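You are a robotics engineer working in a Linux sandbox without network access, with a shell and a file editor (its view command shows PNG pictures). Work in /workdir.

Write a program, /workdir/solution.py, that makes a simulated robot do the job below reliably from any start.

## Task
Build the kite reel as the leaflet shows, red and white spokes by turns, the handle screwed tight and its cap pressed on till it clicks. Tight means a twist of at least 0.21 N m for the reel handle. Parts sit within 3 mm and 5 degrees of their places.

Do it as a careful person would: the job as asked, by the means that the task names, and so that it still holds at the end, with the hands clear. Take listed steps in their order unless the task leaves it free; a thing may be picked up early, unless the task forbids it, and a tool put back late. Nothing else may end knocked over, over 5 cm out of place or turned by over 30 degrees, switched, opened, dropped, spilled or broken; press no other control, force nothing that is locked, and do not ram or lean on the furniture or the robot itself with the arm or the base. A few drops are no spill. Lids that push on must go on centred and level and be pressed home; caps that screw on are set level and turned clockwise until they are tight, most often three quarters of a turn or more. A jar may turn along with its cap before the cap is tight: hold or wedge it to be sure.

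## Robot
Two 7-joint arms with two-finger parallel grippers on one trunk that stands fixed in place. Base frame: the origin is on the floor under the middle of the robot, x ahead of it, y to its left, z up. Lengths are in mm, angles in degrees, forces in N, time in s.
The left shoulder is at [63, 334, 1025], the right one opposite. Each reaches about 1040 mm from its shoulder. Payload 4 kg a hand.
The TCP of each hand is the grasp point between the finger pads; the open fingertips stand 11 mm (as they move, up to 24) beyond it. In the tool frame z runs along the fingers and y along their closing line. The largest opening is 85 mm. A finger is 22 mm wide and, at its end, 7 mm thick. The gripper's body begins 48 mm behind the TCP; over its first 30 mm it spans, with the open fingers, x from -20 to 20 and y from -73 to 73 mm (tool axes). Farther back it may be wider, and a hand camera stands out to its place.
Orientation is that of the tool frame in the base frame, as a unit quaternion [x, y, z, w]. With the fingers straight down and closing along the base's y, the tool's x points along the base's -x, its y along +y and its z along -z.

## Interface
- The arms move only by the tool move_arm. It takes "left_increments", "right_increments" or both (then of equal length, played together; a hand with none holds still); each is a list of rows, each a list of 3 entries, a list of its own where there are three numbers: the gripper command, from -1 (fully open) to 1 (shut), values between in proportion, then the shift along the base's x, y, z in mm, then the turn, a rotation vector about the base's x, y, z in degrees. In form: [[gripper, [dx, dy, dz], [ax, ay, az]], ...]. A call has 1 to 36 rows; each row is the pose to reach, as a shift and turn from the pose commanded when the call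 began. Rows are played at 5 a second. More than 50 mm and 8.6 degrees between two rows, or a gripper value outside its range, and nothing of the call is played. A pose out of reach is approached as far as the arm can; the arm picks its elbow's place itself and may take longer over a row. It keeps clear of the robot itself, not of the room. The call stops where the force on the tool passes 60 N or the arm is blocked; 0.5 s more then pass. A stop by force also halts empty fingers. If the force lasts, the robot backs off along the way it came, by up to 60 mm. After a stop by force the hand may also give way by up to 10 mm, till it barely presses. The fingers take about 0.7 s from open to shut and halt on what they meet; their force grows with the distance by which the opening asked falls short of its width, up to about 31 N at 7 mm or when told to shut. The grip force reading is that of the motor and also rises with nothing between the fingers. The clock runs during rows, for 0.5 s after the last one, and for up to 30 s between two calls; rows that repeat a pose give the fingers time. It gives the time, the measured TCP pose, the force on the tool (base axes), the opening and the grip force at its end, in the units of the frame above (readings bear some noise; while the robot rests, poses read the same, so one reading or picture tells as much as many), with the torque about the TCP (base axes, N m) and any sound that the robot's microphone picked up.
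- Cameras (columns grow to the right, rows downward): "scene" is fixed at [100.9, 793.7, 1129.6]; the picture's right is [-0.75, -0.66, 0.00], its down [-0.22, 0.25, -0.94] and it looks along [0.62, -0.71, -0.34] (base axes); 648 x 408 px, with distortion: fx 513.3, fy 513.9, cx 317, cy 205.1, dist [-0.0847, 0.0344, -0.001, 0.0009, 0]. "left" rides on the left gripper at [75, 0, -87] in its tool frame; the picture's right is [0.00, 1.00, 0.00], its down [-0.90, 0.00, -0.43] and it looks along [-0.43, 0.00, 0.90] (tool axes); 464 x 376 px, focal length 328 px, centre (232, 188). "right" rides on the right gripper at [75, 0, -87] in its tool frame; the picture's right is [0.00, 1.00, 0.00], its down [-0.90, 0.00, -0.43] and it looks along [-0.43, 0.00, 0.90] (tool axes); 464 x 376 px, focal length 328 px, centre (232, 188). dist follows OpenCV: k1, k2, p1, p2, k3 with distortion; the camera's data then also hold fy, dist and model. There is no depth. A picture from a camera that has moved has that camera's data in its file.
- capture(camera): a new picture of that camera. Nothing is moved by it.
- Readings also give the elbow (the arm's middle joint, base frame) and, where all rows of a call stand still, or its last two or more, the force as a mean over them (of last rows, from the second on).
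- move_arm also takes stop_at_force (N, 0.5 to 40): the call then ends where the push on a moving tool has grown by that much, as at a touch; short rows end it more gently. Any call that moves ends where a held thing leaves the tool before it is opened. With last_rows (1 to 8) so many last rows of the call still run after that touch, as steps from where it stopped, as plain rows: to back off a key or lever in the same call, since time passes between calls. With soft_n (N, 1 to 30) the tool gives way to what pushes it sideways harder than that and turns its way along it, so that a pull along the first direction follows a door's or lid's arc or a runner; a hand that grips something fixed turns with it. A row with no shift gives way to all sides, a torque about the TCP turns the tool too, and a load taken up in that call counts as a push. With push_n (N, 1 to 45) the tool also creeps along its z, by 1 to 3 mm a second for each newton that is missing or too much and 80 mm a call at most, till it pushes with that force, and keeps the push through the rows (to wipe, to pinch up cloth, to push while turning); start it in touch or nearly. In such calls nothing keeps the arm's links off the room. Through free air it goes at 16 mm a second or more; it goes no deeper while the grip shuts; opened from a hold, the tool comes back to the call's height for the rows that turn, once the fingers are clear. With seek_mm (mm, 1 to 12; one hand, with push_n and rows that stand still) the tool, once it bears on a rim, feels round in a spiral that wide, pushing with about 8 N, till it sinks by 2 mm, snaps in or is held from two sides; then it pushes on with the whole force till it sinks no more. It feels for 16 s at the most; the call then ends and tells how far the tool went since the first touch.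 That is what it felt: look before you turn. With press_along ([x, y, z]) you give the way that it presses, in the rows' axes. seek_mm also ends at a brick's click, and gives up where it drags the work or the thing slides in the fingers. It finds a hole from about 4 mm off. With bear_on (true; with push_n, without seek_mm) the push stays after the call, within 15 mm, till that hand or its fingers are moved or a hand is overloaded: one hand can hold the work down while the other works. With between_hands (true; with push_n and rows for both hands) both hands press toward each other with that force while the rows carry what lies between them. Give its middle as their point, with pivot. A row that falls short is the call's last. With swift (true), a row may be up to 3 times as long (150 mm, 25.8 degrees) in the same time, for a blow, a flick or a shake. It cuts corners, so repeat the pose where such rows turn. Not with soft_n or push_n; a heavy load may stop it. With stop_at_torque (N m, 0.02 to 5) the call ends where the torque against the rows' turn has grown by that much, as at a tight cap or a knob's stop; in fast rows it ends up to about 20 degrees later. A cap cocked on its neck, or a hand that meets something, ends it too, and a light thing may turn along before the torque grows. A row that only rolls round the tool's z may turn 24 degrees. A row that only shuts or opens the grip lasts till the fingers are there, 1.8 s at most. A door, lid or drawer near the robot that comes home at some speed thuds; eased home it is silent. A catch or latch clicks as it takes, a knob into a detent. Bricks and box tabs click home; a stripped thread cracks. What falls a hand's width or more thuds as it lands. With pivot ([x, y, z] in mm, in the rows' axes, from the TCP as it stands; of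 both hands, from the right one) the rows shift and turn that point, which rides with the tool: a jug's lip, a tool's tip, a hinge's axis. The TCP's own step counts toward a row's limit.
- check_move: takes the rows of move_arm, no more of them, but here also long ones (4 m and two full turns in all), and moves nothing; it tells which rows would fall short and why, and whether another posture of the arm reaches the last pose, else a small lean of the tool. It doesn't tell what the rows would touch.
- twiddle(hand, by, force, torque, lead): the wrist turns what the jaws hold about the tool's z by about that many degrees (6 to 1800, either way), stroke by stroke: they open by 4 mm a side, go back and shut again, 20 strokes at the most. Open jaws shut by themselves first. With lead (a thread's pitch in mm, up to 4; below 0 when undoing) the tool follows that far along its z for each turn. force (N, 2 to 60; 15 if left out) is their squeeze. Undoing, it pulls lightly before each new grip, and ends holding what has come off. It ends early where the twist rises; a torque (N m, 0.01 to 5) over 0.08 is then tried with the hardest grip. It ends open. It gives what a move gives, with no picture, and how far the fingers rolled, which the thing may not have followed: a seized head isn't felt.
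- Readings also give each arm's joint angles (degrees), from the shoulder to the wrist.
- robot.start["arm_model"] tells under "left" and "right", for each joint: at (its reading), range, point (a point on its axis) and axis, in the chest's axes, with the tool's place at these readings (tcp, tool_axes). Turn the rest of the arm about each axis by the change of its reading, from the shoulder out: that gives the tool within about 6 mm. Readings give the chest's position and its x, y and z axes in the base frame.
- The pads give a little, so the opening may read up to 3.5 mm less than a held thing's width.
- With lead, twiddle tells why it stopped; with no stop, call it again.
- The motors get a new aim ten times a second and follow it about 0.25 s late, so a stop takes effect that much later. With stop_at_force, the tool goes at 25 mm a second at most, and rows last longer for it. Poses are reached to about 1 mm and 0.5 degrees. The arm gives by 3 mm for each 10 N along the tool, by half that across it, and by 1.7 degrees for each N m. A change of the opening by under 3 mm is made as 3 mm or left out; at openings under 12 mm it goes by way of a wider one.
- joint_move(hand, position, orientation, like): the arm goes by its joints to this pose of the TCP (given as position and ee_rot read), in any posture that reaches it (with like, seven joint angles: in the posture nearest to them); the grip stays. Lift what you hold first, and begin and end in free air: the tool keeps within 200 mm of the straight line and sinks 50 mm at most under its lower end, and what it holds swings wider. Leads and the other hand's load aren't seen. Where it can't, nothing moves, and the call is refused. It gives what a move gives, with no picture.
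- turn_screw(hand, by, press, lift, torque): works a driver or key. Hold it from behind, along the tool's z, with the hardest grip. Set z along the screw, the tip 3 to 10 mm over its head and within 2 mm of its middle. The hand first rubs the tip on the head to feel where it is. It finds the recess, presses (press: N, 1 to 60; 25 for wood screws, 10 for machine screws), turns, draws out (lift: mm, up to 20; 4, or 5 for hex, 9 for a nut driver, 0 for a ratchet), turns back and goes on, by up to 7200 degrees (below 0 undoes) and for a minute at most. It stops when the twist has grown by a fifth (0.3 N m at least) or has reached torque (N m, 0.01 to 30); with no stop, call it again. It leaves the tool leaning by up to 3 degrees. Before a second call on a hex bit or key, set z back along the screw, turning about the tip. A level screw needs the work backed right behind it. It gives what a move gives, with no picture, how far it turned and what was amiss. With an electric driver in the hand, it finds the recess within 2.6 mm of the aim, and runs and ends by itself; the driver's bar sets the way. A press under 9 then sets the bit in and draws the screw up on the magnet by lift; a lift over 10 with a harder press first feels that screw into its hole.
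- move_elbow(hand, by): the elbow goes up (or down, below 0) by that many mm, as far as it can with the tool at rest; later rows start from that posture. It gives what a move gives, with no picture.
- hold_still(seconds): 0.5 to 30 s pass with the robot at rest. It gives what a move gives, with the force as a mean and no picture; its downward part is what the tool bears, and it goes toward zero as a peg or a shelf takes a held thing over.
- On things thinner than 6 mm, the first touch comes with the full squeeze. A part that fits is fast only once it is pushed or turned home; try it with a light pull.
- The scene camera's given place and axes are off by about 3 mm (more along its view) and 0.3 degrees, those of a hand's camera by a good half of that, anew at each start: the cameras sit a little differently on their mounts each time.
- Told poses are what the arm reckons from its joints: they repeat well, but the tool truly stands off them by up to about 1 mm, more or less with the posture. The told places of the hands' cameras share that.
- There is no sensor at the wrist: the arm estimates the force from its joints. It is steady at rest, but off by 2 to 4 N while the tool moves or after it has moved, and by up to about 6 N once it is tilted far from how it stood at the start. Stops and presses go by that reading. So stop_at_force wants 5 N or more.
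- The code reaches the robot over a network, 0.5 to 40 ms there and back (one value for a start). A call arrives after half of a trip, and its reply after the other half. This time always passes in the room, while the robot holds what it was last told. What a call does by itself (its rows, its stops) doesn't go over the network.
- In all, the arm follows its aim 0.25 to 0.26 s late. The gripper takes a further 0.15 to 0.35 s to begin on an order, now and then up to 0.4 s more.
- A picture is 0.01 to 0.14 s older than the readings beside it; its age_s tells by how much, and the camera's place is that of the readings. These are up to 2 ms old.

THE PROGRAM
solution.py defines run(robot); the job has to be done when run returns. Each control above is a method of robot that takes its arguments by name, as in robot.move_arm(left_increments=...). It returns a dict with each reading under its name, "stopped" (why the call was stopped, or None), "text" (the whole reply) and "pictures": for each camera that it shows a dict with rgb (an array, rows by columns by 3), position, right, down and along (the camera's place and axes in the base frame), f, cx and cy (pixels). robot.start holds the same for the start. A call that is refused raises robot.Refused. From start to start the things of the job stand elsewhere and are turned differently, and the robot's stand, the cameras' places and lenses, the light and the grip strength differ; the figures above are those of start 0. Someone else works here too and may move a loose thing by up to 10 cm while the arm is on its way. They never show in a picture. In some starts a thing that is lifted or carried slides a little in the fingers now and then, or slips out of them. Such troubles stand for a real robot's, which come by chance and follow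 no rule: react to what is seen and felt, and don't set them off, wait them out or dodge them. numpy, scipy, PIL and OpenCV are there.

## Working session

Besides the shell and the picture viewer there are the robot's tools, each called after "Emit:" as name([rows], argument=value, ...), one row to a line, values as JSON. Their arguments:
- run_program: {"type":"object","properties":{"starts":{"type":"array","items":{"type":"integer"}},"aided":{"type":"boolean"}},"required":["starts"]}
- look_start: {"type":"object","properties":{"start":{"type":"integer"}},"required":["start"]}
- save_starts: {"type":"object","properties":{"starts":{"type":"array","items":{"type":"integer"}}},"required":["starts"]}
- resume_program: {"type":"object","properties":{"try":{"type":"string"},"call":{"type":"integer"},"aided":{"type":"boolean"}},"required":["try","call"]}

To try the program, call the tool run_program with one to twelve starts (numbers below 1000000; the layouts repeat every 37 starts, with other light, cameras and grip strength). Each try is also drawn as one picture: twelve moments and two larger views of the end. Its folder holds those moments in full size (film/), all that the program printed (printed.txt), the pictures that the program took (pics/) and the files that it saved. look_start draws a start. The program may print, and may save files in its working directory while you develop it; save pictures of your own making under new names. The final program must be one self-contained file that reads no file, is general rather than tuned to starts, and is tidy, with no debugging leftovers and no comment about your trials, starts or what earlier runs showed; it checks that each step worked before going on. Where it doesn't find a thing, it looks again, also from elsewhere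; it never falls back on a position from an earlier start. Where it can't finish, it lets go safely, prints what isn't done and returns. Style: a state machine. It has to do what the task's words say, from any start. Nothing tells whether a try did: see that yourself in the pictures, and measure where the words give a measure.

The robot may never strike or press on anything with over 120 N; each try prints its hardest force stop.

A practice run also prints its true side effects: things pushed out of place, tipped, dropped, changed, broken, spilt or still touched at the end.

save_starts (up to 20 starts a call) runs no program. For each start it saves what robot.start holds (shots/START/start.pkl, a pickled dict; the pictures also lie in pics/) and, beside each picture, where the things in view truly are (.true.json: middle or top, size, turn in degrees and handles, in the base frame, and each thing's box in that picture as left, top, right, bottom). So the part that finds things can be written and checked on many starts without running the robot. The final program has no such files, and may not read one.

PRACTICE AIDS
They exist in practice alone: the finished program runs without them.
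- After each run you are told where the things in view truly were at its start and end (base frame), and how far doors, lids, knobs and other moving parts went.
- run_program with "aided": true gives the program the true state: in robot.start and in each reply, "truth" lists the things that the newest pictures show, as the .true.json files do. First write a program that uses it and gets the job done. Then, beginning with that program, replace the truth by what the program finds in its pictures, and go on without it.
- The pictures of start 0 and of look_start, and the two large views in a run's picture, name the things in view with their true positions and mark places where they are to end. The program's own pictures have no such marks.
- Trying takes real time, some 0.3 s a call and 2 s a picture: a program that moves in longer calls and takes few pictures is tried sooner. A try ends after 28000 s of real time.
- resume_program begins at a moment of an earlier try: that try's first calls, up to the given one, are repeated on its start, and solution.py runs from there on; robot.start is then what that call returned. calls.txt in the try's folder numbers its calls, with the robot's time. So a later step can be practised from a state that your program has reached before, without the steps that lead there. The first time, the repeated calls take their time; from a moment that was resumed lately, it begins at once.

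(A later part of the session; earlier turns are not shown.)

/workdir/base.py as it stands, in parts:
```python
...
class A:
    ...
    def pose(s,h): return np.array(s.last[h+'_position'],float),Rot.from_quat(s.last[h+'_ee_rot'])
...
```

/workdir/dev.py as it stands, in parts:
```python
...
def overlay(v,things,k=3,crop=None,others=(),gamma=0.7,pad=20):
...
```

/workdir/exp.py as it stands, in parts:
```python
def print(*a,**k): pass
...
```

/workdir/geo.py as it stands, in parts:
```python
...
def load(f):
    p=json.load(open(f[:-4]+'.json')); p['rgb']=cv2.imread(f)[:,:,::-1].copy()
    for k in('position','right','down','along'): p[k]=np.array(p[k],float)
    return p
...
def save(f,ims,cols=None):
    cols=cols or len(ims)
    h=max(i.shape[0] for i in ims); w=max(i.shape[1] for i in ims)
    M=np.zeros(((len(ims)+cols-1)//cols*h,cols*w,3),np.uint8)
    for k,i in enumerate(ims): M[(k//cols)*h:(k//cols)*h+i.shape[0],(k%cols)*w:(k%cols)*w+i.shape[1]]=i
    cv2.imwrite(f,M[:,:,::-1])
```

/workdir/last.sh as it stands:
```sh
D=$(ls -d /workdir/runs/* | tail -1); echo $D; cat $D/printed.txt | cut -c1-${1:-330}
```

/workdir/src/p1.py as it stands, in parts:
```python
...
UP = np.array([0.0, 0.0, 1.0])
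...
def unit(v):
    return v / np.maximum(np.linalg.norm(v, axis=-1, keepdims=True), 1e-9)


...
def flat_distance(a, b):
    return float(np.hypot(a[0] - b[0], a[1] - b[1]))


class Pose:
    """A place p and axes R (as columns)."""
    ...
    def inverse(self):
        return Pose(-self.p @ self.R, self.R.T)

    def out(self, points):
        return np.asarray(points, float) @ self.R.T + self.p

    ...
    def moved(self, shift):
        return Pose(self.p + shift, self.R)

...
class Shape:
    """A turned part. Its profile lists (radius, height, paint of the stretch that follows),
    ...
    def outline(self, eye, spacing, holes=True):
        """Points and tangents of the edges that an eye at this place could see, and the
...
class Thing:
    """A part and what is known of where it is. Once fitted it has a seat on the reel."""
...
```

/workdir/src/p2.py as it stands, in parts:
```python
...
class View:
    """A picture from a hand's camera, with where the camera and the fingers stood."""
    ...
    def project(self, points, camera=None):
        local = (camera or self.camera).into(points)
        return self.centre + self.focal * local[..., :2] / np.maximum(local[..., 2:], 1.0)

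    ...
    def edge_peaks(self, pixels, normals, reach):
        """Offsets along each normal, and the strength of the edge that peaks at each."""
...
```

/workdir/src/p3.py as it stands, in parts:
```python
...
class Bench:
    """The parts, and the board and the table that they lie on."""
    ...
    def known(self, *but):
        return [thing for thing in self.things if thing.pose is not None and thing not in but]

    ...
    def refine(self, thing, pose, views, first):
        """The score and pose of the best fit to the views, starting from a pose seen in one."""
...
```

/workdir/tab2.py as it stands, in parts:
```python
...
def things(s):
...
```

```bash
cd /workdir && sh last.sh 170 | head -120
```

```text
/workdir/runs/022_start37
== survey #0 t=0 real=0
   #30 calibrate ('right', [2.29, 1.04, 1.2, 0.07, 0.05, -0.01, -0.69, -2.81, 0.0, -0.02, 0.02, 0.02], 'err[ 0.3 -0.4  0. ] lean 0.0/0 spin 0.0')
   #43 calibrate ('left', [0.79, 0.88, 1.18, 0.13, -0.02, -0.0, -0.28, -0.4, 0.0, -0.0, -0.01, -0.38], 'err[ 0.2 -0.8 -0.5] lean 0.0/0 spin -0.4')
== disc with axle #43 t=86 real=123
== hub #43 t=86 real=123
   #50 study hub err[ 0.2 -0.6  0.5] lean 0.0/0
   #57 pick left hub at [524.  452.8 813.5] tilt 0 J7 -36 gap 31.9 hold [ 0.2  0.  68.5] err[0.5 0.  1.5] lean 0.2/0
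   #59 measure_hold x [ 2.4  0.3 -3.5 -0.2  0.8  0. ] judge 0.47 -> 0.66 hold [ 3.4  0.6 64.9] err[ 3.1 -1.2  4.8] lean 0.7/0
   #59 watch_reel [633.2 147.3 744. ] 0.6 err[ 0.2 -0.7 -0.5] lean 0.0/0 spin -0.4
   #66 insert depth 9.2 F [-1.2 -1.9  9.1]
   #69 watch_reel [629.  149.4 744.3] 0.5 err[-0.  -0.6 -0.2] lean 0.0/0 spin -0.5
   #69 seat_miss hub 0.55 [ 0.5 -0.2  1.3]
== red spoke 1 #69 t=127 real=237
   #75 pick left red spoke at [652.6 302.6 820.6] tilt 0 J7 11 gap 17.1 hold [-0.1  0.  76.5] err[-0.7  0.9 -0.4] lean 0.1/1
   #77 measure_hold x [-2.2  0.4  2.8  0.1  1.2 -0.1] judge 0.33 -> 0.45 hold [-0.1  0.  76.5] err[-0.8  0.5 -0.4] lean 0.4/0
   #77 watch_reel [628.  149.5 744.1] -0.1 err[-1.  -0.5 -0.4] lean 0.0/0 spin -1.1
   #83 insert depth -0.7 F [-0.4 -2.5  1. ]
   #86 watch_reel [628.6 148.2 744.4] 0.1 err[-0.4 -0.8 -0.1] lean 0.0/0 spin 0.1
   #86 seat_miss red spoke 0.73 [ 0.1 -0.3 -0.9]
== red spoke 2 #86 t=152 real=293
   #94 pick left red spoke at [652.3 349.3 821.1] tilt 0 J7 -65 gap 17.1 hold [ 0.3  0.  77.5] err[-0.9 -0.7 -0.9] lean 0.2/1
   #96 measure_hold x [-1.3  0.3  2.3 -0.   1.3  0. ] judge 0.33 -> 0.41 hold [ 0.3  0.  77.5] err[-1.4  0.8 -0.8] lean 0.0/0
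   #96 watch_reel [628.4 147.8 744.7] 0.5 err[-0.6 -1.2  0.2] lean 0.0/0 spin 0.5
   #101 insert depth -1.8 F [-0.4 -1.4  1.3]
   #104 watch_reel [628.6 147.5 744.3] 0.2 err[ 0.6 -0.5 -0.2] lean 0.0/0 spin 0.2
   #104 seat_miss red spoke 0.78 [-0.1 -0.1 -0.1]
== red spoke 3 #104 t=176 real=354
   #112 pick left red spoke at [652.8 493.4 820.5] tilt 0 J7 -51 gap 17.1 hold [-0.8  0.  76.8] err[-1.7 -0.8 -0.8] lean 0.3/1
   #115 measure_hold x [-0.4  0.2  0.8  0.1  0.9 -0. ] judge 0.41 -> 0.44 hold [-0.8  0.  76.8] err[-2.1 -1.1 -1. ] lean 0.0/0
   #115 watch_reel [628.4 147.5 744.7] 1.2 err[ 0.4 -0.5  0.2] lean 0.0/0 spin 1.2
   #119 insert depth -1.9 F [-0.2 -1.2  1.5]
   #122 watch_reel [628.6 147.  744.6] 0.3 err[ 0.6 -1.   0.1] lean 0.0/0 spin 0.3
   #122 seat_miss red spoke 0.72 [-0.1 -0.3 -0.2]
== white spoke 1 #122 t=206 real=442
   #129 pick left white spoke at [652.6 254.2 821.3] tilt 0 J7 -20 gap 17.1 hold [-0.3  0.  77. ] err[-1.2  0.5 -0.2] lean 0.2/0
   #131 measure_hold x [ 1.2  0.3 -1.2  0.2  0.3 -0.1] judge 0.21 -> 0.26 hold [-0.3  0.  77. ] err[-0.6  0.   0.1] lean 0.1/0
   #131 watch_reel [628.1 147.  744.3] -0.4 err[ 0.1 -1.  -0.2] lean 0.0/0 spin -0.4
   #136 insert depth -1.7 F [-0.5 -0.8  2.6]
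   #139 watch_reel [628.2 146.8 744.3] 0.8 err[ 0.2 -0.2 -0.2] lean 0.0/0 spin 0.8
   #139 seat_miss white spoke 0.84 [ 0.3 -0.1  0.3]
== white spoke 2 #139 t=229 real=512
   #147 pick left white spoke at [652.4 398.2 821. ] tilt 0 J7 -60 gap 17.1 hold [-0.6 -0.  77.1] err[-1.  -1.2 -0.6] lean 0.0/0
   #149 measure_hold x [-0.1  0.6  1.4 -0.   1.1 -0.1] judge 0.21 -> 0.36 hold [ 0.5  0.6 78.6] err[-1.  -0.1 -1.5] lean 1.4/0
   #149 watch_reel [628.4 146.8 744.6] 0.9 err[ 0.4 -0.2  0.1] lean 0.0/0 spin 0.9
   #157 insert depth -1.9 F [-1.1 -0.1  6.3]
   #160 watch_reel [628.6 146.4 744.3] 1.7 err[ 0.6 -0.6 -0.2] lean 0.0/0 spin 1.7
   #160 seat_miss white spoke 0.60 [0.  0.6 0.1]
== white spoke 3 #160 t=259 real=594
   #167 pick left white spoke at [652.5 446.5 820.7] tilt 0 J7 -28 gap 17.1 hold [-0.8 -0.  76.5] err[-1.2 -0.6 -0.3] lean 0.1/0
   #170 measure_hold x [ 0.8  0.6 -0.   0.   0.9 -0.1] judge 0.17 -> 0.39 hold [ 1.   0.5 76.5] err[-1.1 -0.7 -0.2] lean 1.1/0
   #170 watch_reel [628.1 147.  744.4] -3.2 err[ 0.1  0.  -0.1] lean 0.0/0 spin -3.2
   #172 measure_hold x [ 0.2 -0.1 -0.5 -0.  -0.2  0. ] judge 0.35 -> 0.33 hold [ 1.   0.5 76.5] err[-0.4 -0.2  0.3] lean 0.2/1
   #172 watch_reel [628.2 147.2 744.4] 1.0 err[ 0.2  0.2 -0.1] lean 0.0/0 spin 1.0
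   #174 measure_hold x [ 0.5  0.1 -0.4  0.1 -0.2 -0. ] judge 0.40 -> 0.40 hold [ 1.   0.5 76.5] err[-0.7 -0.1  0. ] lean 0.4/1
   #174 watch_reel [628.1 147.  744.3] 1.0 err[ 0.1 -0.  -0.2] lean 0.0/0 spin 1.0
   #178 insert depth -0.3 F [-1.4 -1.5  5.6]
   #181 watch_reel [629.1 147.3 744.7] -2.5 err[ 0.1 -0.7  0.2] lean 0.0/0 spin -3.5
   #181 seat_miss white spoke 0.12 [-0.1  0.  -1. ]
white spoke 3: the white spoke does not sit in its place
== white spoke 3 #182 t=292 real=686
   #187 spot white spoke err[-0.4 -2.  -4.5] lean 0.0/0
   #195 pick left white spoke at [657.4  96.9 821.8] tilt 0 J7 -13 gap 17.5 hold [-0.1  0.  77.5] err[-4.1  2.1 -5.2] lean 0.1/0
   #197 measure_hold x [ 1.9  0.4 -2.2 -0.1  1.8 -0. ] judge 0.27 -> 0.46 hold [ 3.8  0.6 75.2] err[-2.1  0.1 -3. ] lean 1.9/0
   #197 watch_reel [628.6 147.9 744.5] 0.3 err[-0.4 -0.1 -0. ] lean 0.0/0 spin -0.7
   #204 insert depth -2.6 F [-1.7 -2.1  3.8]
   #207 watch_reel [629.2 147.7 744.4] 4.3 err[ 0.2 -0.3 -0.1] lean 0.0/0 spin 3.3
   #207 seat_miss white spoke 0.16 [-0.2  0.1  2.3]
white spoke 3: the white spoke does not sit in its place
== white spoke 3 #208 t=327 real=779
   #213 spot white spoke err[-0.3 -2.2 -4.5] lean 0.0/0
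   #221 pick left white spoke at [657.2  96.4 821.5] tilt 0 J7 -26 gap 17.1 hold [-0.5  0.  77.2] err[-4.   1.4 -5.2] lean 0.1/0
   #223 measure_hold x [ 3.1  0.3 -4.2  0.1  0.8 -0. ] judge 0.26 -> 0.48 hold [ 3.5  0.1 72.9] err[-1.4 -0.2 -1. ] lean 0.9/0
   #223 watch_reel [628.4 148.3 744.2] -2.5 err[-0.6  0.3 -0.3] lean 0.0/0 spin -3.5
   #225 measure_hold x [ 1.5 -0.  -2.  -0.  -0.5 -0. ] judge 0.44 -> 0.46 hold [ 3.5  0.1 72.9] err[-1.3  0.  -0.5] lean 0.2/1
   #225 watch_reel [628.9 148.3 744.4] 0.1 err[-0.1  0.3 -0.1] lean 0.0/0 spin -0.9
   #233 insert depth -0.4 F [-1.4  0.1  1.7]
   #236 watch_reel [628.3 147.5 744.6] 3.9 err[ 0.3 -0.5  0.1] lean 0.0/0 spin 2.9
   #236 seat_miss white spoke 0.09 [-0.1  0.   1.7]
white spoke 3: the white spoke does not sit in its place
== white spoke 3 #237 t=364 real=874
   #242 spot white spoke err[-0.1 -0.3 -4.5] lean 0.0/0
   #250 pick left white spoke at [655.4  95.4 821.3] tilt 0 J7 -24 gap 17.5 hold [ 0.4  0.  77. ] err[-4.7  1.4 -5.2] lean 0.1/1
   #252 measure_hold x [ 3.1  0.3 -4.1  0.1  1.1 -0. ] judge 0.27 -> 0.47 hold [ 4.8  0.  72.8] err[-0.8 -0.  -0.7] lean 1.3/0
   #252 watch_reel [627.8 148.3 744.6] -3.2 err[-0.2  0.3  0.1] lean 0.0/0 spin -3.2
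   #254 measure_hold x [ 0.7  0.2 -1.2 -0.1 -0.2  0.1] judge 0.44 -> 0.44 hold [ 4.8  0.  72.8] err[-1.4  0.5 -1. ] lean 0.1/1
   #254 watch_reel [627.8 148.  744.6] -0.6 err[-0.2  0.   0.1] lean 0.0/0 spin -0.6
   #261 insert depth -0.9 F [-2.6 -2.5  4.3]
   #264 watch_reel [627.9 147.  744. ] 3.7 err[-0.1 -1.  -0.5] lean 0.0/0 spin 3.7
   #264 seat_miss white spoke 0.12 [-0.4 -0.1  2.2]
white spoke 3: the white spoke does not sit in its place
== white spoke 3 #265 t=400 real=969
   #270 spot white spoke err[ 0.2 -0.5 -4.5] lean 0.0/0
   #278 pick left white spoke at [654.1  93.9 821.4] tilt 0 J7 -22 gap 17.5 hold [-0.3 -0.  77.1] err[-5.   1.1 -5.2] lean 0.2/1
   #280 measure_hold x [ 2.3  0.5 -1.8  0.1  1.6 -0. ] judge 0.22 -> 0.50 hold [ 3.8  0.3 75.3] err[-1.8  0.5 -3.6] lean 1.2/0
   #280 watch_reel [627.3 147.1 744.2] -3.5 err[-0.7  0.1 -0.3] lean 0.0/0 spin -3.5
   #282 measure_hold x [ 1.3  0.2 -3.5  0.1 -0.7  0. ] judge 0.36 -> 0.46 hold [ 4.3  0.2 71.8] err[-0.3  0.   0.8] lean 0.6/1
   #282 watch_reel [627.2 147.2 744.6] -1.1 err[-0.8  0.2  0.1] lean 0.0/0 spin -1.1
   #287 insert depth 0.0 F [ 0.1 -1.3  6.6]
   #290 watch_reel [627.2 146.8 744.1] 3.0 err[ 0.2 -0.2 -0.4] lean 0.0/0 spin 3.0
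   #290 seat_miss white spoke 0.11 [-0.5 -0.   1.5]
white spoke 3: the white spoke does not sit in its place
== white spoke 3 #291 t=433 real=1058
   #296 spot white spoke err[-1.3 -2.6 -4.5] lean 0.0/0
   #304 pick left white spoke at [653.3  94.4 820.6] tilt 0 J7 -20 gap 17.9 hold [-0.7  0.  76.2] err[-5.   1.6 -5.1] lean 0.2/0
   #306 measure_hold x [ 3.3  0.6 -3.5 -0.3  1.1 -0. ] judge 0.27 -> 0.49 hold [ 3.8  1.1 72.6] err[-1.4 -0.1 -0.7] lean 1.1/0
   #306 watch_reel [626.4 147.3 744.4] -0.8 err[-0.6  0.3 -0.1] lean 0.0/0 spin -0.8
   #308 measure_hold x [ 1.7 -0.1 -2.2 -0.  -0.5 -0. ] judge 0.41 -> 0.43 hold [ 3.8  1.1 72.6] err[-1.5 -0.2 -0.5] lean 0.2/1
   #308 watch_reel [626.6 147.2 744.5] -3.9 err[-0.4  0.2 -0. ] lean 0.0/0 spin -3.9
the white spoke stays 3.0 mm above its seat
white spoke 3: the left arm did not get to [654.  92. 840.] 
== white spoke 3 #314 t=463 real=1144
the white spoke stays 3.3 mm above its seat
   #323 measure_hold x [ 0.5 -0.  -0.4  0.1  3.8 -0.1] judge 0.27 -> 0.36 hold [ 8.4  0.6 71.8] err[ 1.2 -0.2 -5.7] lean 4.4/5
   #323 watch_reel [626.  147.7 744.7] -0.6 err[ 0.  -0.3  0.2] lean 0.0/0 spin 0.4
      #329 stopped in row 3 (left hand): it sank and bears again, or is held from two sides; the commanded pose is now the measured one
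   #329 insert depth -5.6 F [ 0.5 -0.5  1.8]
   #332 watch_reel [620.8 150.3 744.2] -6.1 err[-0.2 -0.7 -0.3] lean 0.0/0 spin -4.1
   #332 seat_miss white spoke 0.06 [ 0.1  0.  -1.4]
white spoke 3: the white spoke does not sit in its place
```

```bash
cd /workdir && ls -ld --time-style=full-iso runs/019*/printed.txt runs/020*/printed.txt runs/02[12]*/printed.txt runs/020*/pics/000_left.png runs/022*/pics/000_left.png; cat runs/022_start37/calls.txt | sed -n 86,104p; ls runs/022_start37/pics | wc -l
```

```text
-rw-r--r-- 1 agent agent    814 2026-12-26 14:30:34.526335763 +0000 runs/019_start111/printed.txt
-rw-r--r-- 1 agent agent 249530 1970-01-01 00:00:00.000000000 +0000 runs/020_start113/pics/000_left.png
-rw-r--r-- 1 agent agent      0 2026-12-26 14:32:18.179474001 +0000 runs/020_start113/printed.txt
-rw-r--r-- 1 agent agent 248499 1970-01-01 00:00:00.000000000 +0000 runs/020_start116/pics/000_left.png
-rw-r--r-- 1 agent agent      0 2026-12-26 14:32:21.778339683 +0000 runs/020_start116/printed.txt
-rw-r--r-- 1 agent agent 209264 1970-01-01 00:00:00.000000000 +0000 runs/020_start120/pics/000_left.png
-rw-r--r-- 1 agent agent      0 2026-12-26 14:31:37.709222673 +0000 runs/020_start120/printed.txt
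-rw-r--r-- 1 agent agent 237487 1970-01-01 00:00:00.000000000 +0000 runs/020_start121/pics/000_left.png
-rw-r--r-- 1 agent agent      0 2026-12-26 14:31:36.562338030 +0000 runs/020_start121/printed.txt
-rw-r--r-- 1 agent agent 247982 1970-01-01 00:00:00.000000000 +0000 runs/020_start125/pics/000_left.png
-rw-r--r-- 1 agent agent      0 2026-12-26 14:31:33.050337902 +0000 runs/020_start125/printed.txt
-rw-r--r-- 1 agent agent 203844 1970-01-01 00:00:00.000000000 +0000 runs/020_start126/pics/000_left.png
-rw-r--r-- 1 agent agent      0 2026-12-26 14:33:03.958341224 +0000 runs/020_start126/printed.txt
-rw-r--r-- 1 agent agent 196081 1970-01-01 00:00:00.000000000 +0000 runs/020_start129/pics/000_left.png
-rw-r--r-- 1 agent agent      0 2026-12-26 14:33:06.772436635 +0000 runs/020_start129/printed.txt
-rw-r--r-- 1 agent agent 254952 1970-01-01 00:00:00.000000000 +0000 runs/020_start130/pics/000_left.png
-rw-r--r-- 1 agent agent      0 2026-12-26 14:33:09.091728947 +0000 runs/020_start130/printed.txt
-rw-r--r-- 1 agent agent 238465 1970-01-01 00:00:00.000000000 +0000 runs/020_start133/pics/000_left.png
-rw-r--r-- 1 agent agent      0 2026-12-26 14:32:19.303332454 +0000 runs/020_start133/printed.txt
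-rw-r--r-- 1 agent agent 242886 1970-01-01 00:00:00.000000000 +0000 runs/020_start134/pics/000_left.png
-rw-r--r-- 1 agent agent      0 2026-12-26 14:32:14.062339401 +0000 runs/020_start134/printed.txt
-rw-r--r-- 1 agent agent 279072 1970-01-01 00:00:00.000000000 +0000 runs/020_start146/pics/000_left.png
-rw-r--r-- 1 agent agent      0 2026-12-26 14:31:39.673557326 +0000 runs/020_start146/printed.txt
-rw-r--r-- 1 agent agent   1220 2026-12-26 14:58:52.982397840 +0000 runs/021_start37/printed.txt
-rw-r--r-- 1 agent agent 289321 1970-01-01 00:00:00.000000000 +0000 runs/022_start37/pics/000_left.png
-rw-r--r-- 1 agent agent   9599 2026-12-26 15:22:07.619225977 +0000 runs/022_start37/printed.txt
86 151.6 s capture
87 154.0 s move_arm
88 154.0 s check_move
89 157.4 s move_arm
90 157.4 s capture
91 158.4 s move_arm
92 160.9 s move_arm
93 160.9 s capture
94 162.3 s move_arm
95 165.3 s move_arm
96 165.4 s capture
97 166.9 s move_arm
98 167.8 s move_arm
99 169.5 s move_arm
100 170.2 s move_arm
101 171.6 s move_arm
102 172.9 s move_arm
103 175.7 s move_arm
104 175.8 s capture
164
```

```bash
cd /workdir && cat >> dev.py <<'E'
def runviews(d):
    d=glob.glob('/workdir/runs/%s*'%d)[0] if not d.startswith('/') else d
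    L=pickle.load(open(d+'/views.pkl','rb'))
    F=[f for f in sorted(glob.glob(d+'/pics/*.png'),key=lambda f:int(f.split('/')[-1].split('_')[0])) if not f.split('/')[-1].startswith('000')]
    F=F[-len(L):] if len(F)>len(L) else F
    return {r['n']:(r,f) for r,f in zip(L,F)}
def getview(R,n):
    r,f=R[n]
    p=json.load(open(f[:-4]+'.json')); p['rgb']=cv2.imread(f)[:,:,::-1].copy()
    v=View(p,r['side'],Pose(*r['tool']),r['gap'],Pose(*r['mount'])); v.raw=p['rgb']
    b=Bench(); b.board=r['board'] and Pose(*r['board'])
    for t,q in zip(b.things,r['things']): t.pose=q and Pose(*q)
    for t,s in zip(b.things,r['seats']):
        if s: t.seat=b.base.pose.inverse()*t.pose
    v.rec=r
    return v,b
E
python3 - <<'E'
exec(open('/workdir/dev.py').read())
R=runviews('022'); print(list(R))
ims=[]
for n in (56,59,75-2,77,170,181):
    n=min(R,key=lambda k:abs(k-n))
    v,b=getview(R,n); ims.append(overlay(v,b.known(),k=1.4))
save(np.vstack([np.hstack(ims[:3]),np.hstack(ims[3:])]),'v/a.png')
E
grep -n "def save" -A4 geo.py
```

```text
[6, 8, 10, 15, 17, 19, 24, 27, 30, 37, 40, 43, 48, 50, 53, 56, 59, 69, 71, 74, 77, 86, 90, 93, 96, 104, 108, 111, 115, 122, 125, 128, 131, 139, 143, 146, 149, 160, 163, 166, 170, 172, 174, 181, 185, 187, 190, 193, 197, 207, 211, 213, 216, 219, 223, 225, 236, 240, 242, 245, 248, 252, 254, 264, 268, 270, 273, 276, 280, 282, 290, 294, 296, 299, 302, 306, 308, 323, 332]
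28:def save(f,ims,cols=None):
29-    cols=cols or len(ims)
30-    h=max(i.shape[0] for i in ims); w=max(i.shape[1] for i in ims)
31-    M=np.zeros(((len(ims)+cols-1)//cols*h,cols*w,3),np.uint8)
32-    for k,i in enumerate(ims): M[(k//cols)*h:(k//cols)*h+i.shape[0],(k%cols)*w:(k%cols)*w+i.shape[1]]=iTraceback (most recent call last):
  File "<stdin>", line 7, in <module>
  File "/workdir/geo.py", line 30, in save
    h=max(i.shape[0] for i in ims); w=max(i.shape[1] for i in ims)
  File "/workdir/geo.py", line 30, in <genexpr>
    h=max(i.shape[0] for i in ims); w=max(i.shape[1] for i in ims)
          ^^^^^^^
AttributeError: 'str' object has no attribute 'shape'
```

```bash
cd /workdir && python3 - <<'E'
exec(open('/workdir/dev.py').read())
R=runviews('022')
ims=[]
for n in (56,59,74,77,170,181):
    v,b=getview(R,n); ims.append(overlay(v,b.known(),k=1.4))
save('v/a.png',ims,3)
E
```

```text
(no output)
```

View /workdir/v/a.png

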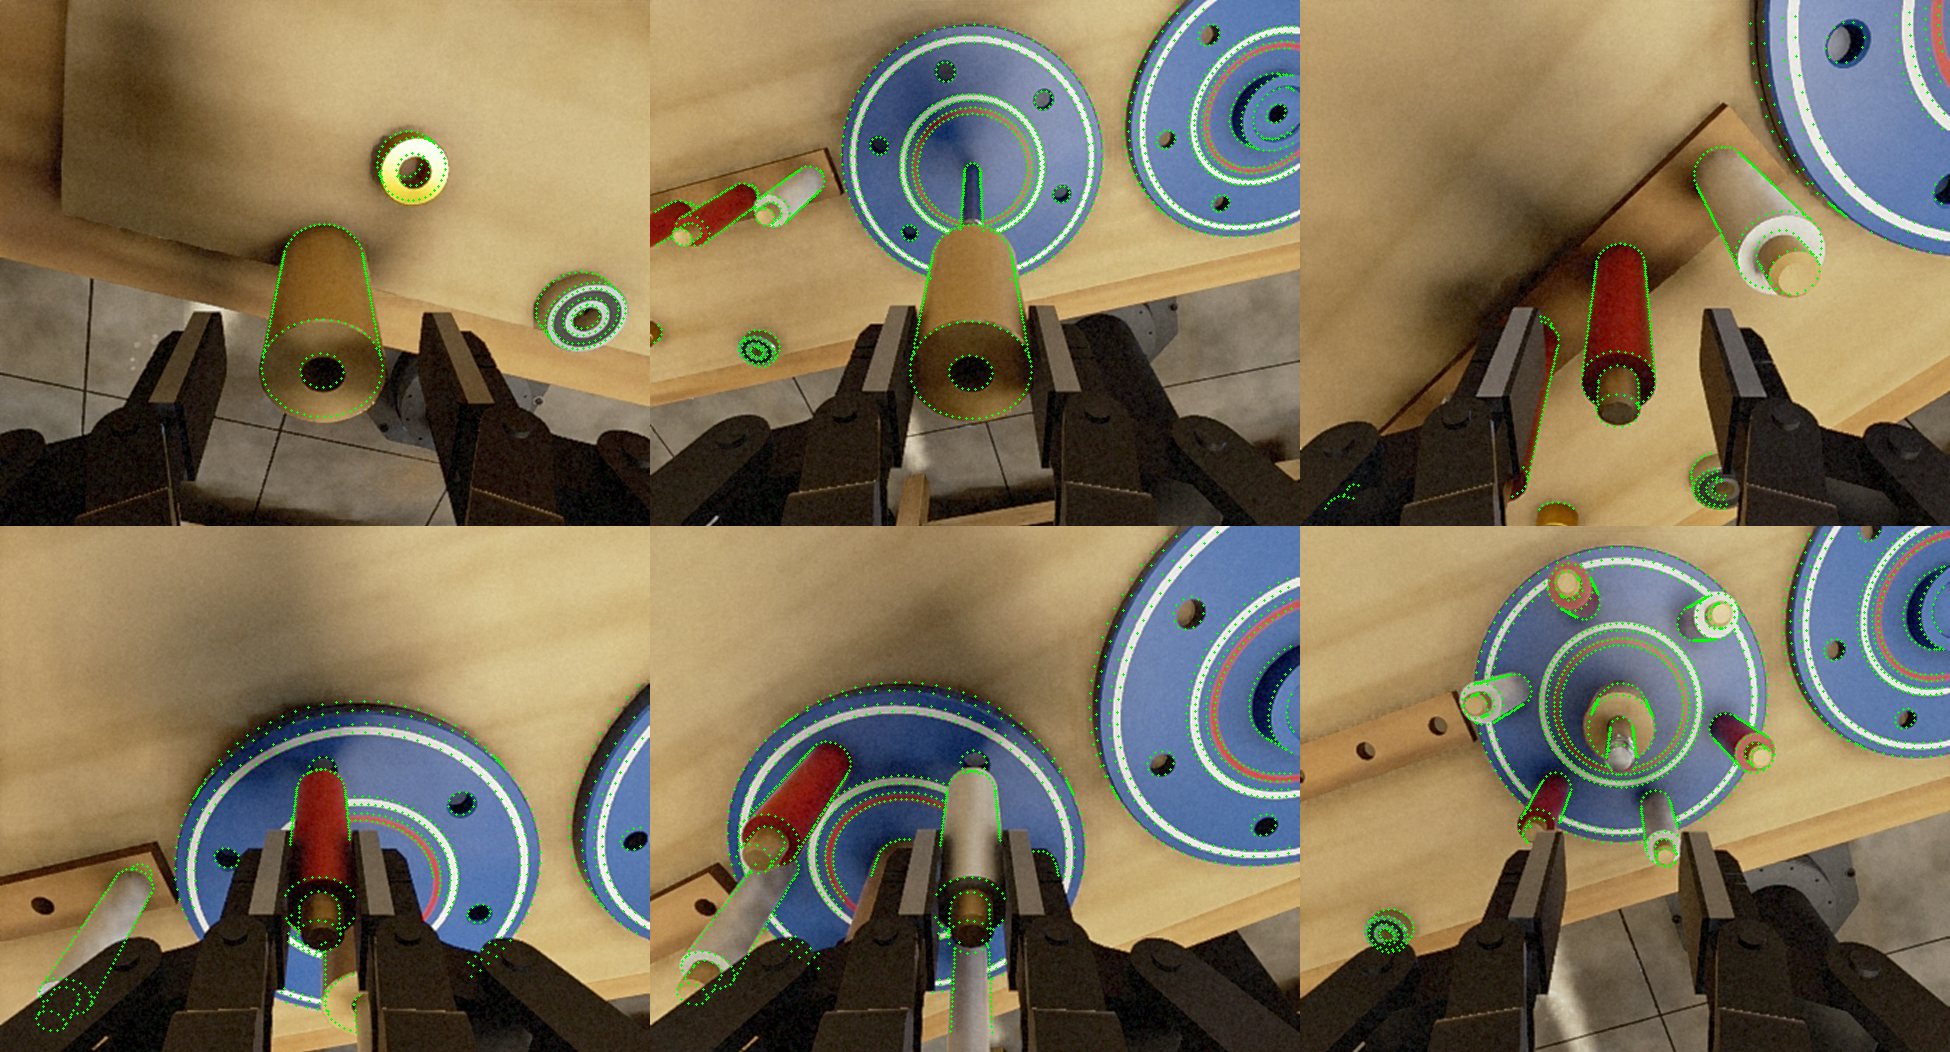

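```bash
cd /workdir && python3 - <<'E'
exec(open('/workdir/dev.py').read())
R=runviews('022')
seen=set()
for n in R:
    for t in R[n][0]['truth']:
        if t['name'] not in seen: seen.add(t['name']); print({k:v for k,v in t.items() if k not in('box',)})
for n in (59,69,86,181):
    print(n,[(t['name'],t['centre'],t['foot_top_z']) for t in R[n][0]['truth'] if 'spoke' in t['name'] or 'hub' in t['name']][:3])
E
cat > refine.py <<'E'
exec(open('/workdir/dev.py').read())
def joint(views,thing,others_of,free,z0=True,reach=3):
    """fit xy + corner corrections. free: dict name-> list of (corner idx, coord)"""
    sh=thing.shape; names=list(free); c0=sh.corners.copy()
    x=np.zeros(3+len(names))
    def mk(x):
        c=c0.copy()
        for v,nm in zip(x[3:],names):
            for i,k in free[nm]: c[i,k]+=v
        return c
    for it in range(4):
        c=mk(x); s=Shape(sh.name,[(r,h,p) for (r,h),p in zip(c,sh.paints)],(1,1,1),sh.holes)
        t=Thing(s,thing.pose.moved(x[:3])); J=[];O=[];W=[]
        for v,oth in zip(views,others_of):
            pts,nr,e=v.outline(t,oth,spacing=2.5,holes=False)
            if len(pts)<8: continue
            px=v.project(t.pose.out(pts)); o,st=v.edge_peaks(px,nr,reach)
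            w=st*np.exp(-.5*(o/(2 if it<2 else 1))**2); k=w.argmax(1); i=np.arange(len(k))
            rad=unit(pts*[1,1,0]); cols=[]
            def d(dp): return ((v.project(t.pose.out(pts)+.01*dp)-px)*nr).sum(1)/.01
            for a in np.eye(3): cols.append(d(np.tile(a,(len(pts),1))))
            ci=e//2; side=e%2==1
            share=np.zeros(len(pts)); nx=(ci+1)%len(c); run=c[nx]-c[ci]
            share[side]=(((np.c_[np.hypot(pts[:,0],pts[:,1]),pts[:,2]]-c[ci])*run).sum(1)/(run**2).sum(1))[side]
            for nm in names:
                dp=np.zeros_like(pts)
                for j,kk in free[nm]:
                    wt=(ci==j)*(1-share)+(nx==j)*share*side
                    dp+=wt[:,None]*(rad if kk==0 else UP)
                cols.append(d(dp@t.pose.R.T))
            J.append(np.stack(cols,1)); O.append(o[i,k]); W.append(w[i,k])
        J,O,W=map(np.concatenate,(J,O,W))
        P=np.diag([.01,.01,1e4 if z0 else .01]+[.3]*len(names))
        H=(J.T*W)@J+P
        x+=np.linalg.solve(H,(J.T*W)@O-P@x)
    sd=np.sqrt(np.diag(np.linalg.inv(H)))
    print(sh.name,len(views),'pos',t.pose.p,' '.join('%s %.2f±%.2f'%(nm,mk(x)[free[nm][0]],s_) for nm,s_ in zip(names,sd[3:])),'rms %.2f'%np.sqrt((W*O**2).sum()/W.sum()))
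E
python3 - <<'E'
exec(open('/workdir/refine.py').read())
R=runviews('022')
VB={n:getview(R,n) for n in R if R[n][0]['side']=='left' and 43<n<182}
def go(idx,ns,free):
    ns=[n for n in VB if ns[0]<=n<=ns[1]]
    t=VB[ns[-1]][1].things[idx]; t=Thing(t.shape,Pose([*t.pose.p[:2],744]))
    joint([VB[n][0] for n in ns],t,[VB[n][1].known(VB[n][1].things[idx]) for n in ns],free)
b=VB[48][1]
print([(i,t.shape.name,t.pose.p) for i,t in enumerate(b.things)])
go(11,(48,56),dict(r=[(2,0),(3,0)],h=[(3,1),(4,1),(5,1)],bore=[(4,0)]))
sp=dict(r=[(3,0),(4,0)],lo=[(2,1),(3,1)],hi=[(4,1),(5,1)],peg=[(5,0),(6,0)],top=[(6,1),(7,1)])
for i in range(2,8):
    last=max(n for n in VB if VB[n][0].rec['load']!=i and VB[n][1].things[i].seat is None and flat_distance(VB[n][1].things[i].pose.p,b.things[i].pose.p)<6)
    go(i,(48,last),sp)
go(12,(48,181),dict(r=[(1,0),(2,0)],h=[(2,1),(3,1)],bore=[(3,0)]))
go(8,(48,181),dict(r=[(3,0),(4,0)],h=[(4,1),(5,1),(6,1),(7,1)],a=[(5,0)],b=[(6,0)],bore=[(7,0)]))
E
```

```text
{'name': 'reel disc with axle', 'centre': [633.0, 148.0, 813.0], 'size': [170.0, 170.0, 137.0], 'yaw': 1.0, 'tilt': 0, 'foot_top_z': [744.0, 881.0]}
{'name': 'reel hub', 'centre': [524.0, 453.0, 776.0], 'size': [30.0, 30.0, 65.0], 'yaw': 42.0, 'tilt': 0, 'foot_top_z': [744.0, 809.0]}
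{'name': 'drilled reel disc', 'centre': [623.0, -40.0, 757.0], 'size': [167.0, 167.0, 26.0], 'yaw': -88.0, 'tilt': 0, 'foot_top_z': [744.0, 770.0]}
{'name': 'ball bearing', 'centre': [532.0, 353.0, 748.0], 'size': [29.0, 29.0, 9.0], 'yaw': 68.0, 'tilt': 0, 'foot_top_z': [744.0, 753.0]}
{'name': 'brass collar', 'centre': [568.0, 435.0, 750.0], 'size': [20.0, 20.0, 12.0], 'yaw': -90.0, 'tilt': 0, 'foot_top_z': [744.0, 756.0]}
{'name': 'red spoke', 'centre': [653.0, 495.0, 787.0], 'size': [18.0, 18.0, 85.0], 'yaw': -90.0, 'tilt': 0, 'foot_top_z': [744.0, 829.0]}
{'name': 'white spoke', 'centre': [653.0, 447.0, 787.0], 'size': [18.0, 18.0, 85.0], 'yaw': -90.0, 'tilt': 0, 'foot_top_z': [744.0, 829.0]}
{'name': 'reel handle', 'centre': [581.0, -284.0, 760.0], 'size': [32.0, 32.0, 99.0], 'yaw': 90.0, 'tilt': 90, 'foot_top_z': [744.0, 776.0]}
{'name': 'handle cap', 'centre': [548.0, -234.0, 752.0], 'size': [32.0, 32.0, 17.0], 'yaw': -179.0, 'tilt': 0, 'foot_top_z': [744.0, 761.0]}
{'name': 'reel parts board', 'centre': [688.0, 120.0, 745.0], 'size': [860.0, 340.0, 19.0], 'yaw': -90.0, 'tilt': 0, 'foot_top_z': [735.0, 754.0]}
{'name': 'kite reel leaflet', 'centre': [1046.0, -18.0, 868.0], 'size': [420.0, 193.0, 265.0], 'yaw': -88.0, 'tilt': 0, 'foot_top_z': [735.0, 1000.0]}
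59 [('reel hub', [633.0, 147.0, 932.0], [900.0, 965.0]), ('red spoke', [653.0, 495.0, 787.0], [744.0, 829.0]), ('white spoke', [653.0, 447.0, 787.0], [744.0, 829.0])]
69 [('reel hub', [629.0, 150.0, 791.0], [759.0, 824.0]), ('red spoke', [653.0, 495.0, 787.0], [744.0, 829.0]), ('white spoke', [653.0, 447.0, 787.0], [744.0, 829.0])]
86 [('reel hub', [629.0, 149.0, 791.0], [759.0, 824.0]), ('red spoke', [653.0, 495.0, 787.0], [744.0, 829.0]), ('white spoke', [653.0, 447.0, 787.0], [744.0, 829.0])]
181 [('reel hub', [629.0, 148.0, 791.0], [759.0, 824.0]), ('red spoke', [599.0, 93.0, 791.0], [749.0, 834.0]), ('white spoke', [661.0, 95.0, 791.0], [749.0, 834.0])]
[(0, 'disc with axle', array([633.16, 147.19, 744.  ])), (1, 'drilled disc', array([623.29, -40.4 , 744.  ])), (2, 'red spoke', array([653.31, 350.19, 744.  ])), (3, 'red spoke', array([653.46, 494.43, 744.  ])), (4, 'red spoke', array([653.5, 302.3, 744. ])), (5, 'white spoke', array([653.31, 446.18, 744.  ])), (6, 'white spoke', array([653.23, 254.08, 744.  ])), (7, 'white spoke', array([653.23, 398.2 , 744.  ])), (8, 'ball bearing', array([532.06, 352.54, 744.  ])), (9, 'cap', array([ 547.78, -234.41,  744.  ])), (10, 'handle', array([ 591.08, -235.31,  760.  ])), (11, 'hub', array([524.16, 452.89, 744.  ])), (12, 'brass collar', array([568.47, 434.87, 744.  ]))]
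hub 4 pos [524.04 452.48 744.  ] r 15.76±0.03 h 65.91±0.09 bore 5.31±0.05 rms 0.54
red spoke 12 pos [653.35 350.29 744.  ] r 8.75±0.02 lo 11.28±0.21 hi 76.57±0.10 peg 4.97±0.05 top 84.83±0.13 rms 0.43
red spoke 16 pos [652.72 494.08 744.  ] r 8.82±0.04 lo 10.78±0.41 hi 75.94±0.27 peg 4.94±0.06 top 84.45±0.26 rms 0.34
red spoke 8 pos [653.33 302.02 744.  ] r 8.74±0.03 lo 11.77±0.29 hi 77.02±0.12 peg 4.98±0.04 top 85.33±0.14 rms 0.50
white spoke 28 pos [653.37 446.35 744.  ] r 9.05±0.01 lo 11.77±0.22 hi 77.00±0.08 peg 4.99±0.03 top 85.19±0.10 rms 0.47
white spoke 20 pos [653.2  254.27 744.  ] r 9.04±0.01 lo 11.90±0.19 hi 77.06±0.07 peg 4.89±0.02 top 85.31±0.08 rms 0.45
white spoke 24 pos [653.13 398.25 744.  ] r 9.02±0.02 lo 11.08±0.24 hi 76.25±0.10 peg 4.96±0.03 top 84.65±0.11 rms 0.55
brass collar 32 pos [568.03 434.47 744.  ] r 10.59±0.03 h 12.98±0.07 bore 5.15±0.04 rms 0.49
ball bearing 32 pos [532.03 352.37 744.  ] r 14.55±0.03 h 10.02±0.04 a 12.33±0.04 b 8.19±0.05 bore 5.04±0.06 rms 0.59
```

```bash
cd /workdir && python3 - <<'E'
exec(open('/workdir/refine.py').read())
R=runviews('022')
VB={n:getview(R,n) for n in R if R[n][0]['side']=='left' and 30<n<182}
M=Pose(*VB[48][0].rec['mount'])
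for n,(v,b) in VB.items(): v.camera=(v.told*M).moved(v.tool.axis*1.0)
def go(idx,ns,free,z=744):
    ns=[n for n in VB if ns[0]<=n<=ns[1]]
    t=VB[ns[-1]][1].things[idx]; t=Thing(t.shape,Pose([*t.pose.p[:2],z]))
    joint([VB[n][0] for n in ns],t,[VB[n][1].known(VB[n][1].things[idx]) for n in ns],free)
b=VB[48][1]
go(11,(37,56),dict(r=[(2,0),(3,0)],h=[(3,1),(4,1),(5,1)],bore=[(4,0)]))
sp=dict(r=[(3,0),(4,0)],lo=[(2,1),(3,1)],hi=[(4,1),(5,1)],peg=[(5,0),(6,0)],top=[(6,1),(7,1)])
for i in range(2,8):
    last=max(n for n in VB if VB[n][0].rec['load']!=i and VB[n][1].things[i].seat is None and flat_distance(VB[n][1].things[i].pose.p,b.things[i].pose.p)<6)
    go(i,(37,last),sp)
go(12,(37,181),dict(r=[(1,0),(2,0)],h=[(2,1),(3,1)],bore=[(3,0)]))
go(8,(37,181),dict(r=[(3,0),(4,0)],h=[(4,1),(5,1),(6,1),(7,1)],a=[(5,0)],b=[(6,0)],bore=[(7,0)]))
d=dict(R=[(1,0),(2,0)],H=[(2,1)],h=[(i,1) for i in range(3,9)],**{'r%d'%i:[(i,0)] for i in range(3,9)})
go(0,(37,59),dict(**d,ax=[(9,0),(10,0)],tip=[(10,1),(11,1)]))
go(0,(69,77),dict(**d,ax=[(9,0),(10,0)],tip=[(10,1),(11,1)]))
go(0,(86,181),dict(**d,ax=[(9,0),(10,0)],tip=[(10,1),(11,1)]))
go(1,(37,181),dict(**d,boss=[(9,0),(10,0)],bh=[(10,1),(11,1)],rec=[(11,0),(12,0)],rh=[(12,1),(13,1)],bore=[(13,0)]))
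E
```

```text
hub 7 pos [524.38 452.56 744.  ] r 15.64±0.03 h 65.55±0.09 bore 5.28±0.05 rms 0.52
red spoke 15 pos [653.38 350.3  744.  ] r 8.74±0.02 lo 10.31±0.20 hi 75.63±0.10 peg 4.92±0.05 top 84.02±0.15 rms 0.47
red spoke 19 pos [652.88 494.23 744.  ] r 8.80±0.04 lo 10.01±0.36 hi 75.13±0.25 peg 4.87±0.07 top 87.19±0.27 rms 0.38
red spoke 11 pos [653.46 301.9  744.  ] r 8.71±0.03 lo 11.04±0.26 hi 76.22±0.11 peg 4.98±0.04 top 84.46±0.13 rms 0.52
white spoke 31 pos [653.38 446.35 744.  ] r 9.05±0.01 lo 10.85±0.22 hi 76.01±0.08 peg 4.99±0.03 top 84.21±0.10 rms 0.47
white spoke 23 pos [653.26 254.26 744.  ] r 9.03±0.01 lo 10.98±0.19 hi 76.10±0.07 peg 4.88±0.02 top 84.35±0.08 rms 0.47
white spoke 27 pos [653.16 398.26 744.  ] r 9.01±0.02 lo 10.21±0.23 hi 75.22±0.09 peg 4.78±0.04 top 84.94±0.28 rms 0.58
brass collar 35 pos [568.17 434.47 744.  ] r 10.65±0.03 h 12.12±0.07 bore 5.15±0.04 rms 0.48
ball bearing 35 pos [532.2  352.43 744.  ] r 14.61±0.03 h 9.14±0.04 a 12.33±0.04 b 8.18±0.05 bore 5.02±0.06 rms 0.59
disc with axle 8 pos [633.27 147.18 744.  ] R 84.75±0.06 H 14.46±0.18 h 15.02±0.09 r3 79.39±0.05 r4 75.77±0.05 r5 47.34±0.05 r6 43.74±0.05 r7 39.36±0.05 r8 35.63±0.05 ax 4.78±0.04 tip 136.52±0.45 rms 0.32
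disc with axle 4 pos [629.02 149.41 744.  ] R 84.58±0.05 H 15.00±0.20 h 15.82±0.09 r3 79.07±0.05 r4 75.63±0.05 r5 47.12±0.05 r6 43.70±0.05 r7 39.04±0.06 r8 35.78±0.06 ax 5.01±0.07 tip 134.89±0.68 rms 0.41
disc with axle 23 pos [628.46 147.1  744.  ] R 85.04±0.03 H 13.73±0.08 h 15.03±0.04 r3 79.35±0.03 r4 75.84±0.03 r5 47.28±0.02 r6 43.82±0.02 r7 39.16±0.02 r8 35.85±0.02 ax 4.81±0.02 tip 137.20±0.09 rms 0.57
drilled disc 35 pos [622.81 -40.93 744.01] R 84.57±0.04 H 11.75±0.10 h 12.29±0.06 r3 79.27±0.04 r4 75.70±0.04 r5 47.26±0.04 r6 43.66±0.04 r7 39.15±0.04 r8 35.70±0.04 boss 21.78±0.04 bh 25.40±0.08 rec 16.30±0.07 rh 22.44±0.21 bore 5.16±0.12 rms 0.34
```

```bash
cd /workdir && grep -l twiddle runs/*/calls.txt; for f in $(grep -l twiddle runs/*/calls.txt); do d=$(dirname $f); echo == $d; grep -i -B1 -A3 "twid\|rolled\|twist" $d/printed.txt | cut -c1-260 | head -30; done; ls runs
```

```text
runs/015_start0/calls.txt
runs/016_start0/calls.txt
runs/017_start0/calls.txt
runs/018_start0/calls.txt
== runs/015_start0
362.8 {'by': 360, 'force': 15, 'torque': 0.3, 'lead': 1.5} [633.7, 147.8, 957.2] [0.006, 1.0, -0.002, 0.0] [0.3, -0.6, 1.8] [-0.01, 0.12, -0.02] 47.7 ['fingers rolled: 360.0', 'strokes: 3'] ['stopped', 'text', 'clock', 'fingers rolled', 'strokes', 'truth', 'pi
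   T reel disc with axle [634.0, 148.0, 813.0] -4.0 0 [744.0, 881.0]
   T reel handle [634.0, 148.0, 922.0] -117.0 0 [872.0, 971.0]
423.2 {'by': 720, 'force': 15, 'torque': 0.3, 'lead': 1.5} [634.0, 147.7, 955.6] [0.009, 1.0, 0.003, -0.003] [0.2, -1.5, 1.6] [0.28, 0.07, -0.13] 47.7 ['fingers rolled: 720.0', 'strokes: 5'] ['stopped', 'text', 'clock', 'fingers rolled', 'strokes', 'truth', 'p
   T reel disc with axle [634.0, 148.0, 813.0] -4.0 0 [744.0, 881.0]
   T reel handle [634.0, 148.0, 919.0] -117.0 0 [869.0, 968.0]
483.9 {'by': 720, 'force': 15, 'torque': 0.3, 'lead': 1.5} [634.3, 149.3, 955.5] [0.098, 0.995, 0.003, -0.002] [1.0, -0.5, 0.0] [0.2, 0.2, -0.02] 47.2 ['fingers rolled: 550.0', 'strokes: 6'] ['stopped', 'text', 'clock', 'fingers rolled', 'strokes', 'truth', 'p
   T reel disc with axle [634.0, 150.0, 813.0] -167.0 0 [744.0, 881.0]
   T reel handle [634.0, 150.0, 917.0] 37.0 0 [868.0, 967.0]
== runs/016_start0
== runs/017_start0
== runs/018_start0
003_start0
004_start0
005_start0
006_start0
007_start0
008_start0
009_start0
010_start0
011_start0
012_start0
013_start0
014_start0
015_start0
016_start0
017_start0
018_start0
019_start111
020_start113
020_start116
020_start120
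020_start121
020_start125
020_start126
020_start129
020_start130
020_start133
020_start134
020_start146
021_start37
022_start37
```

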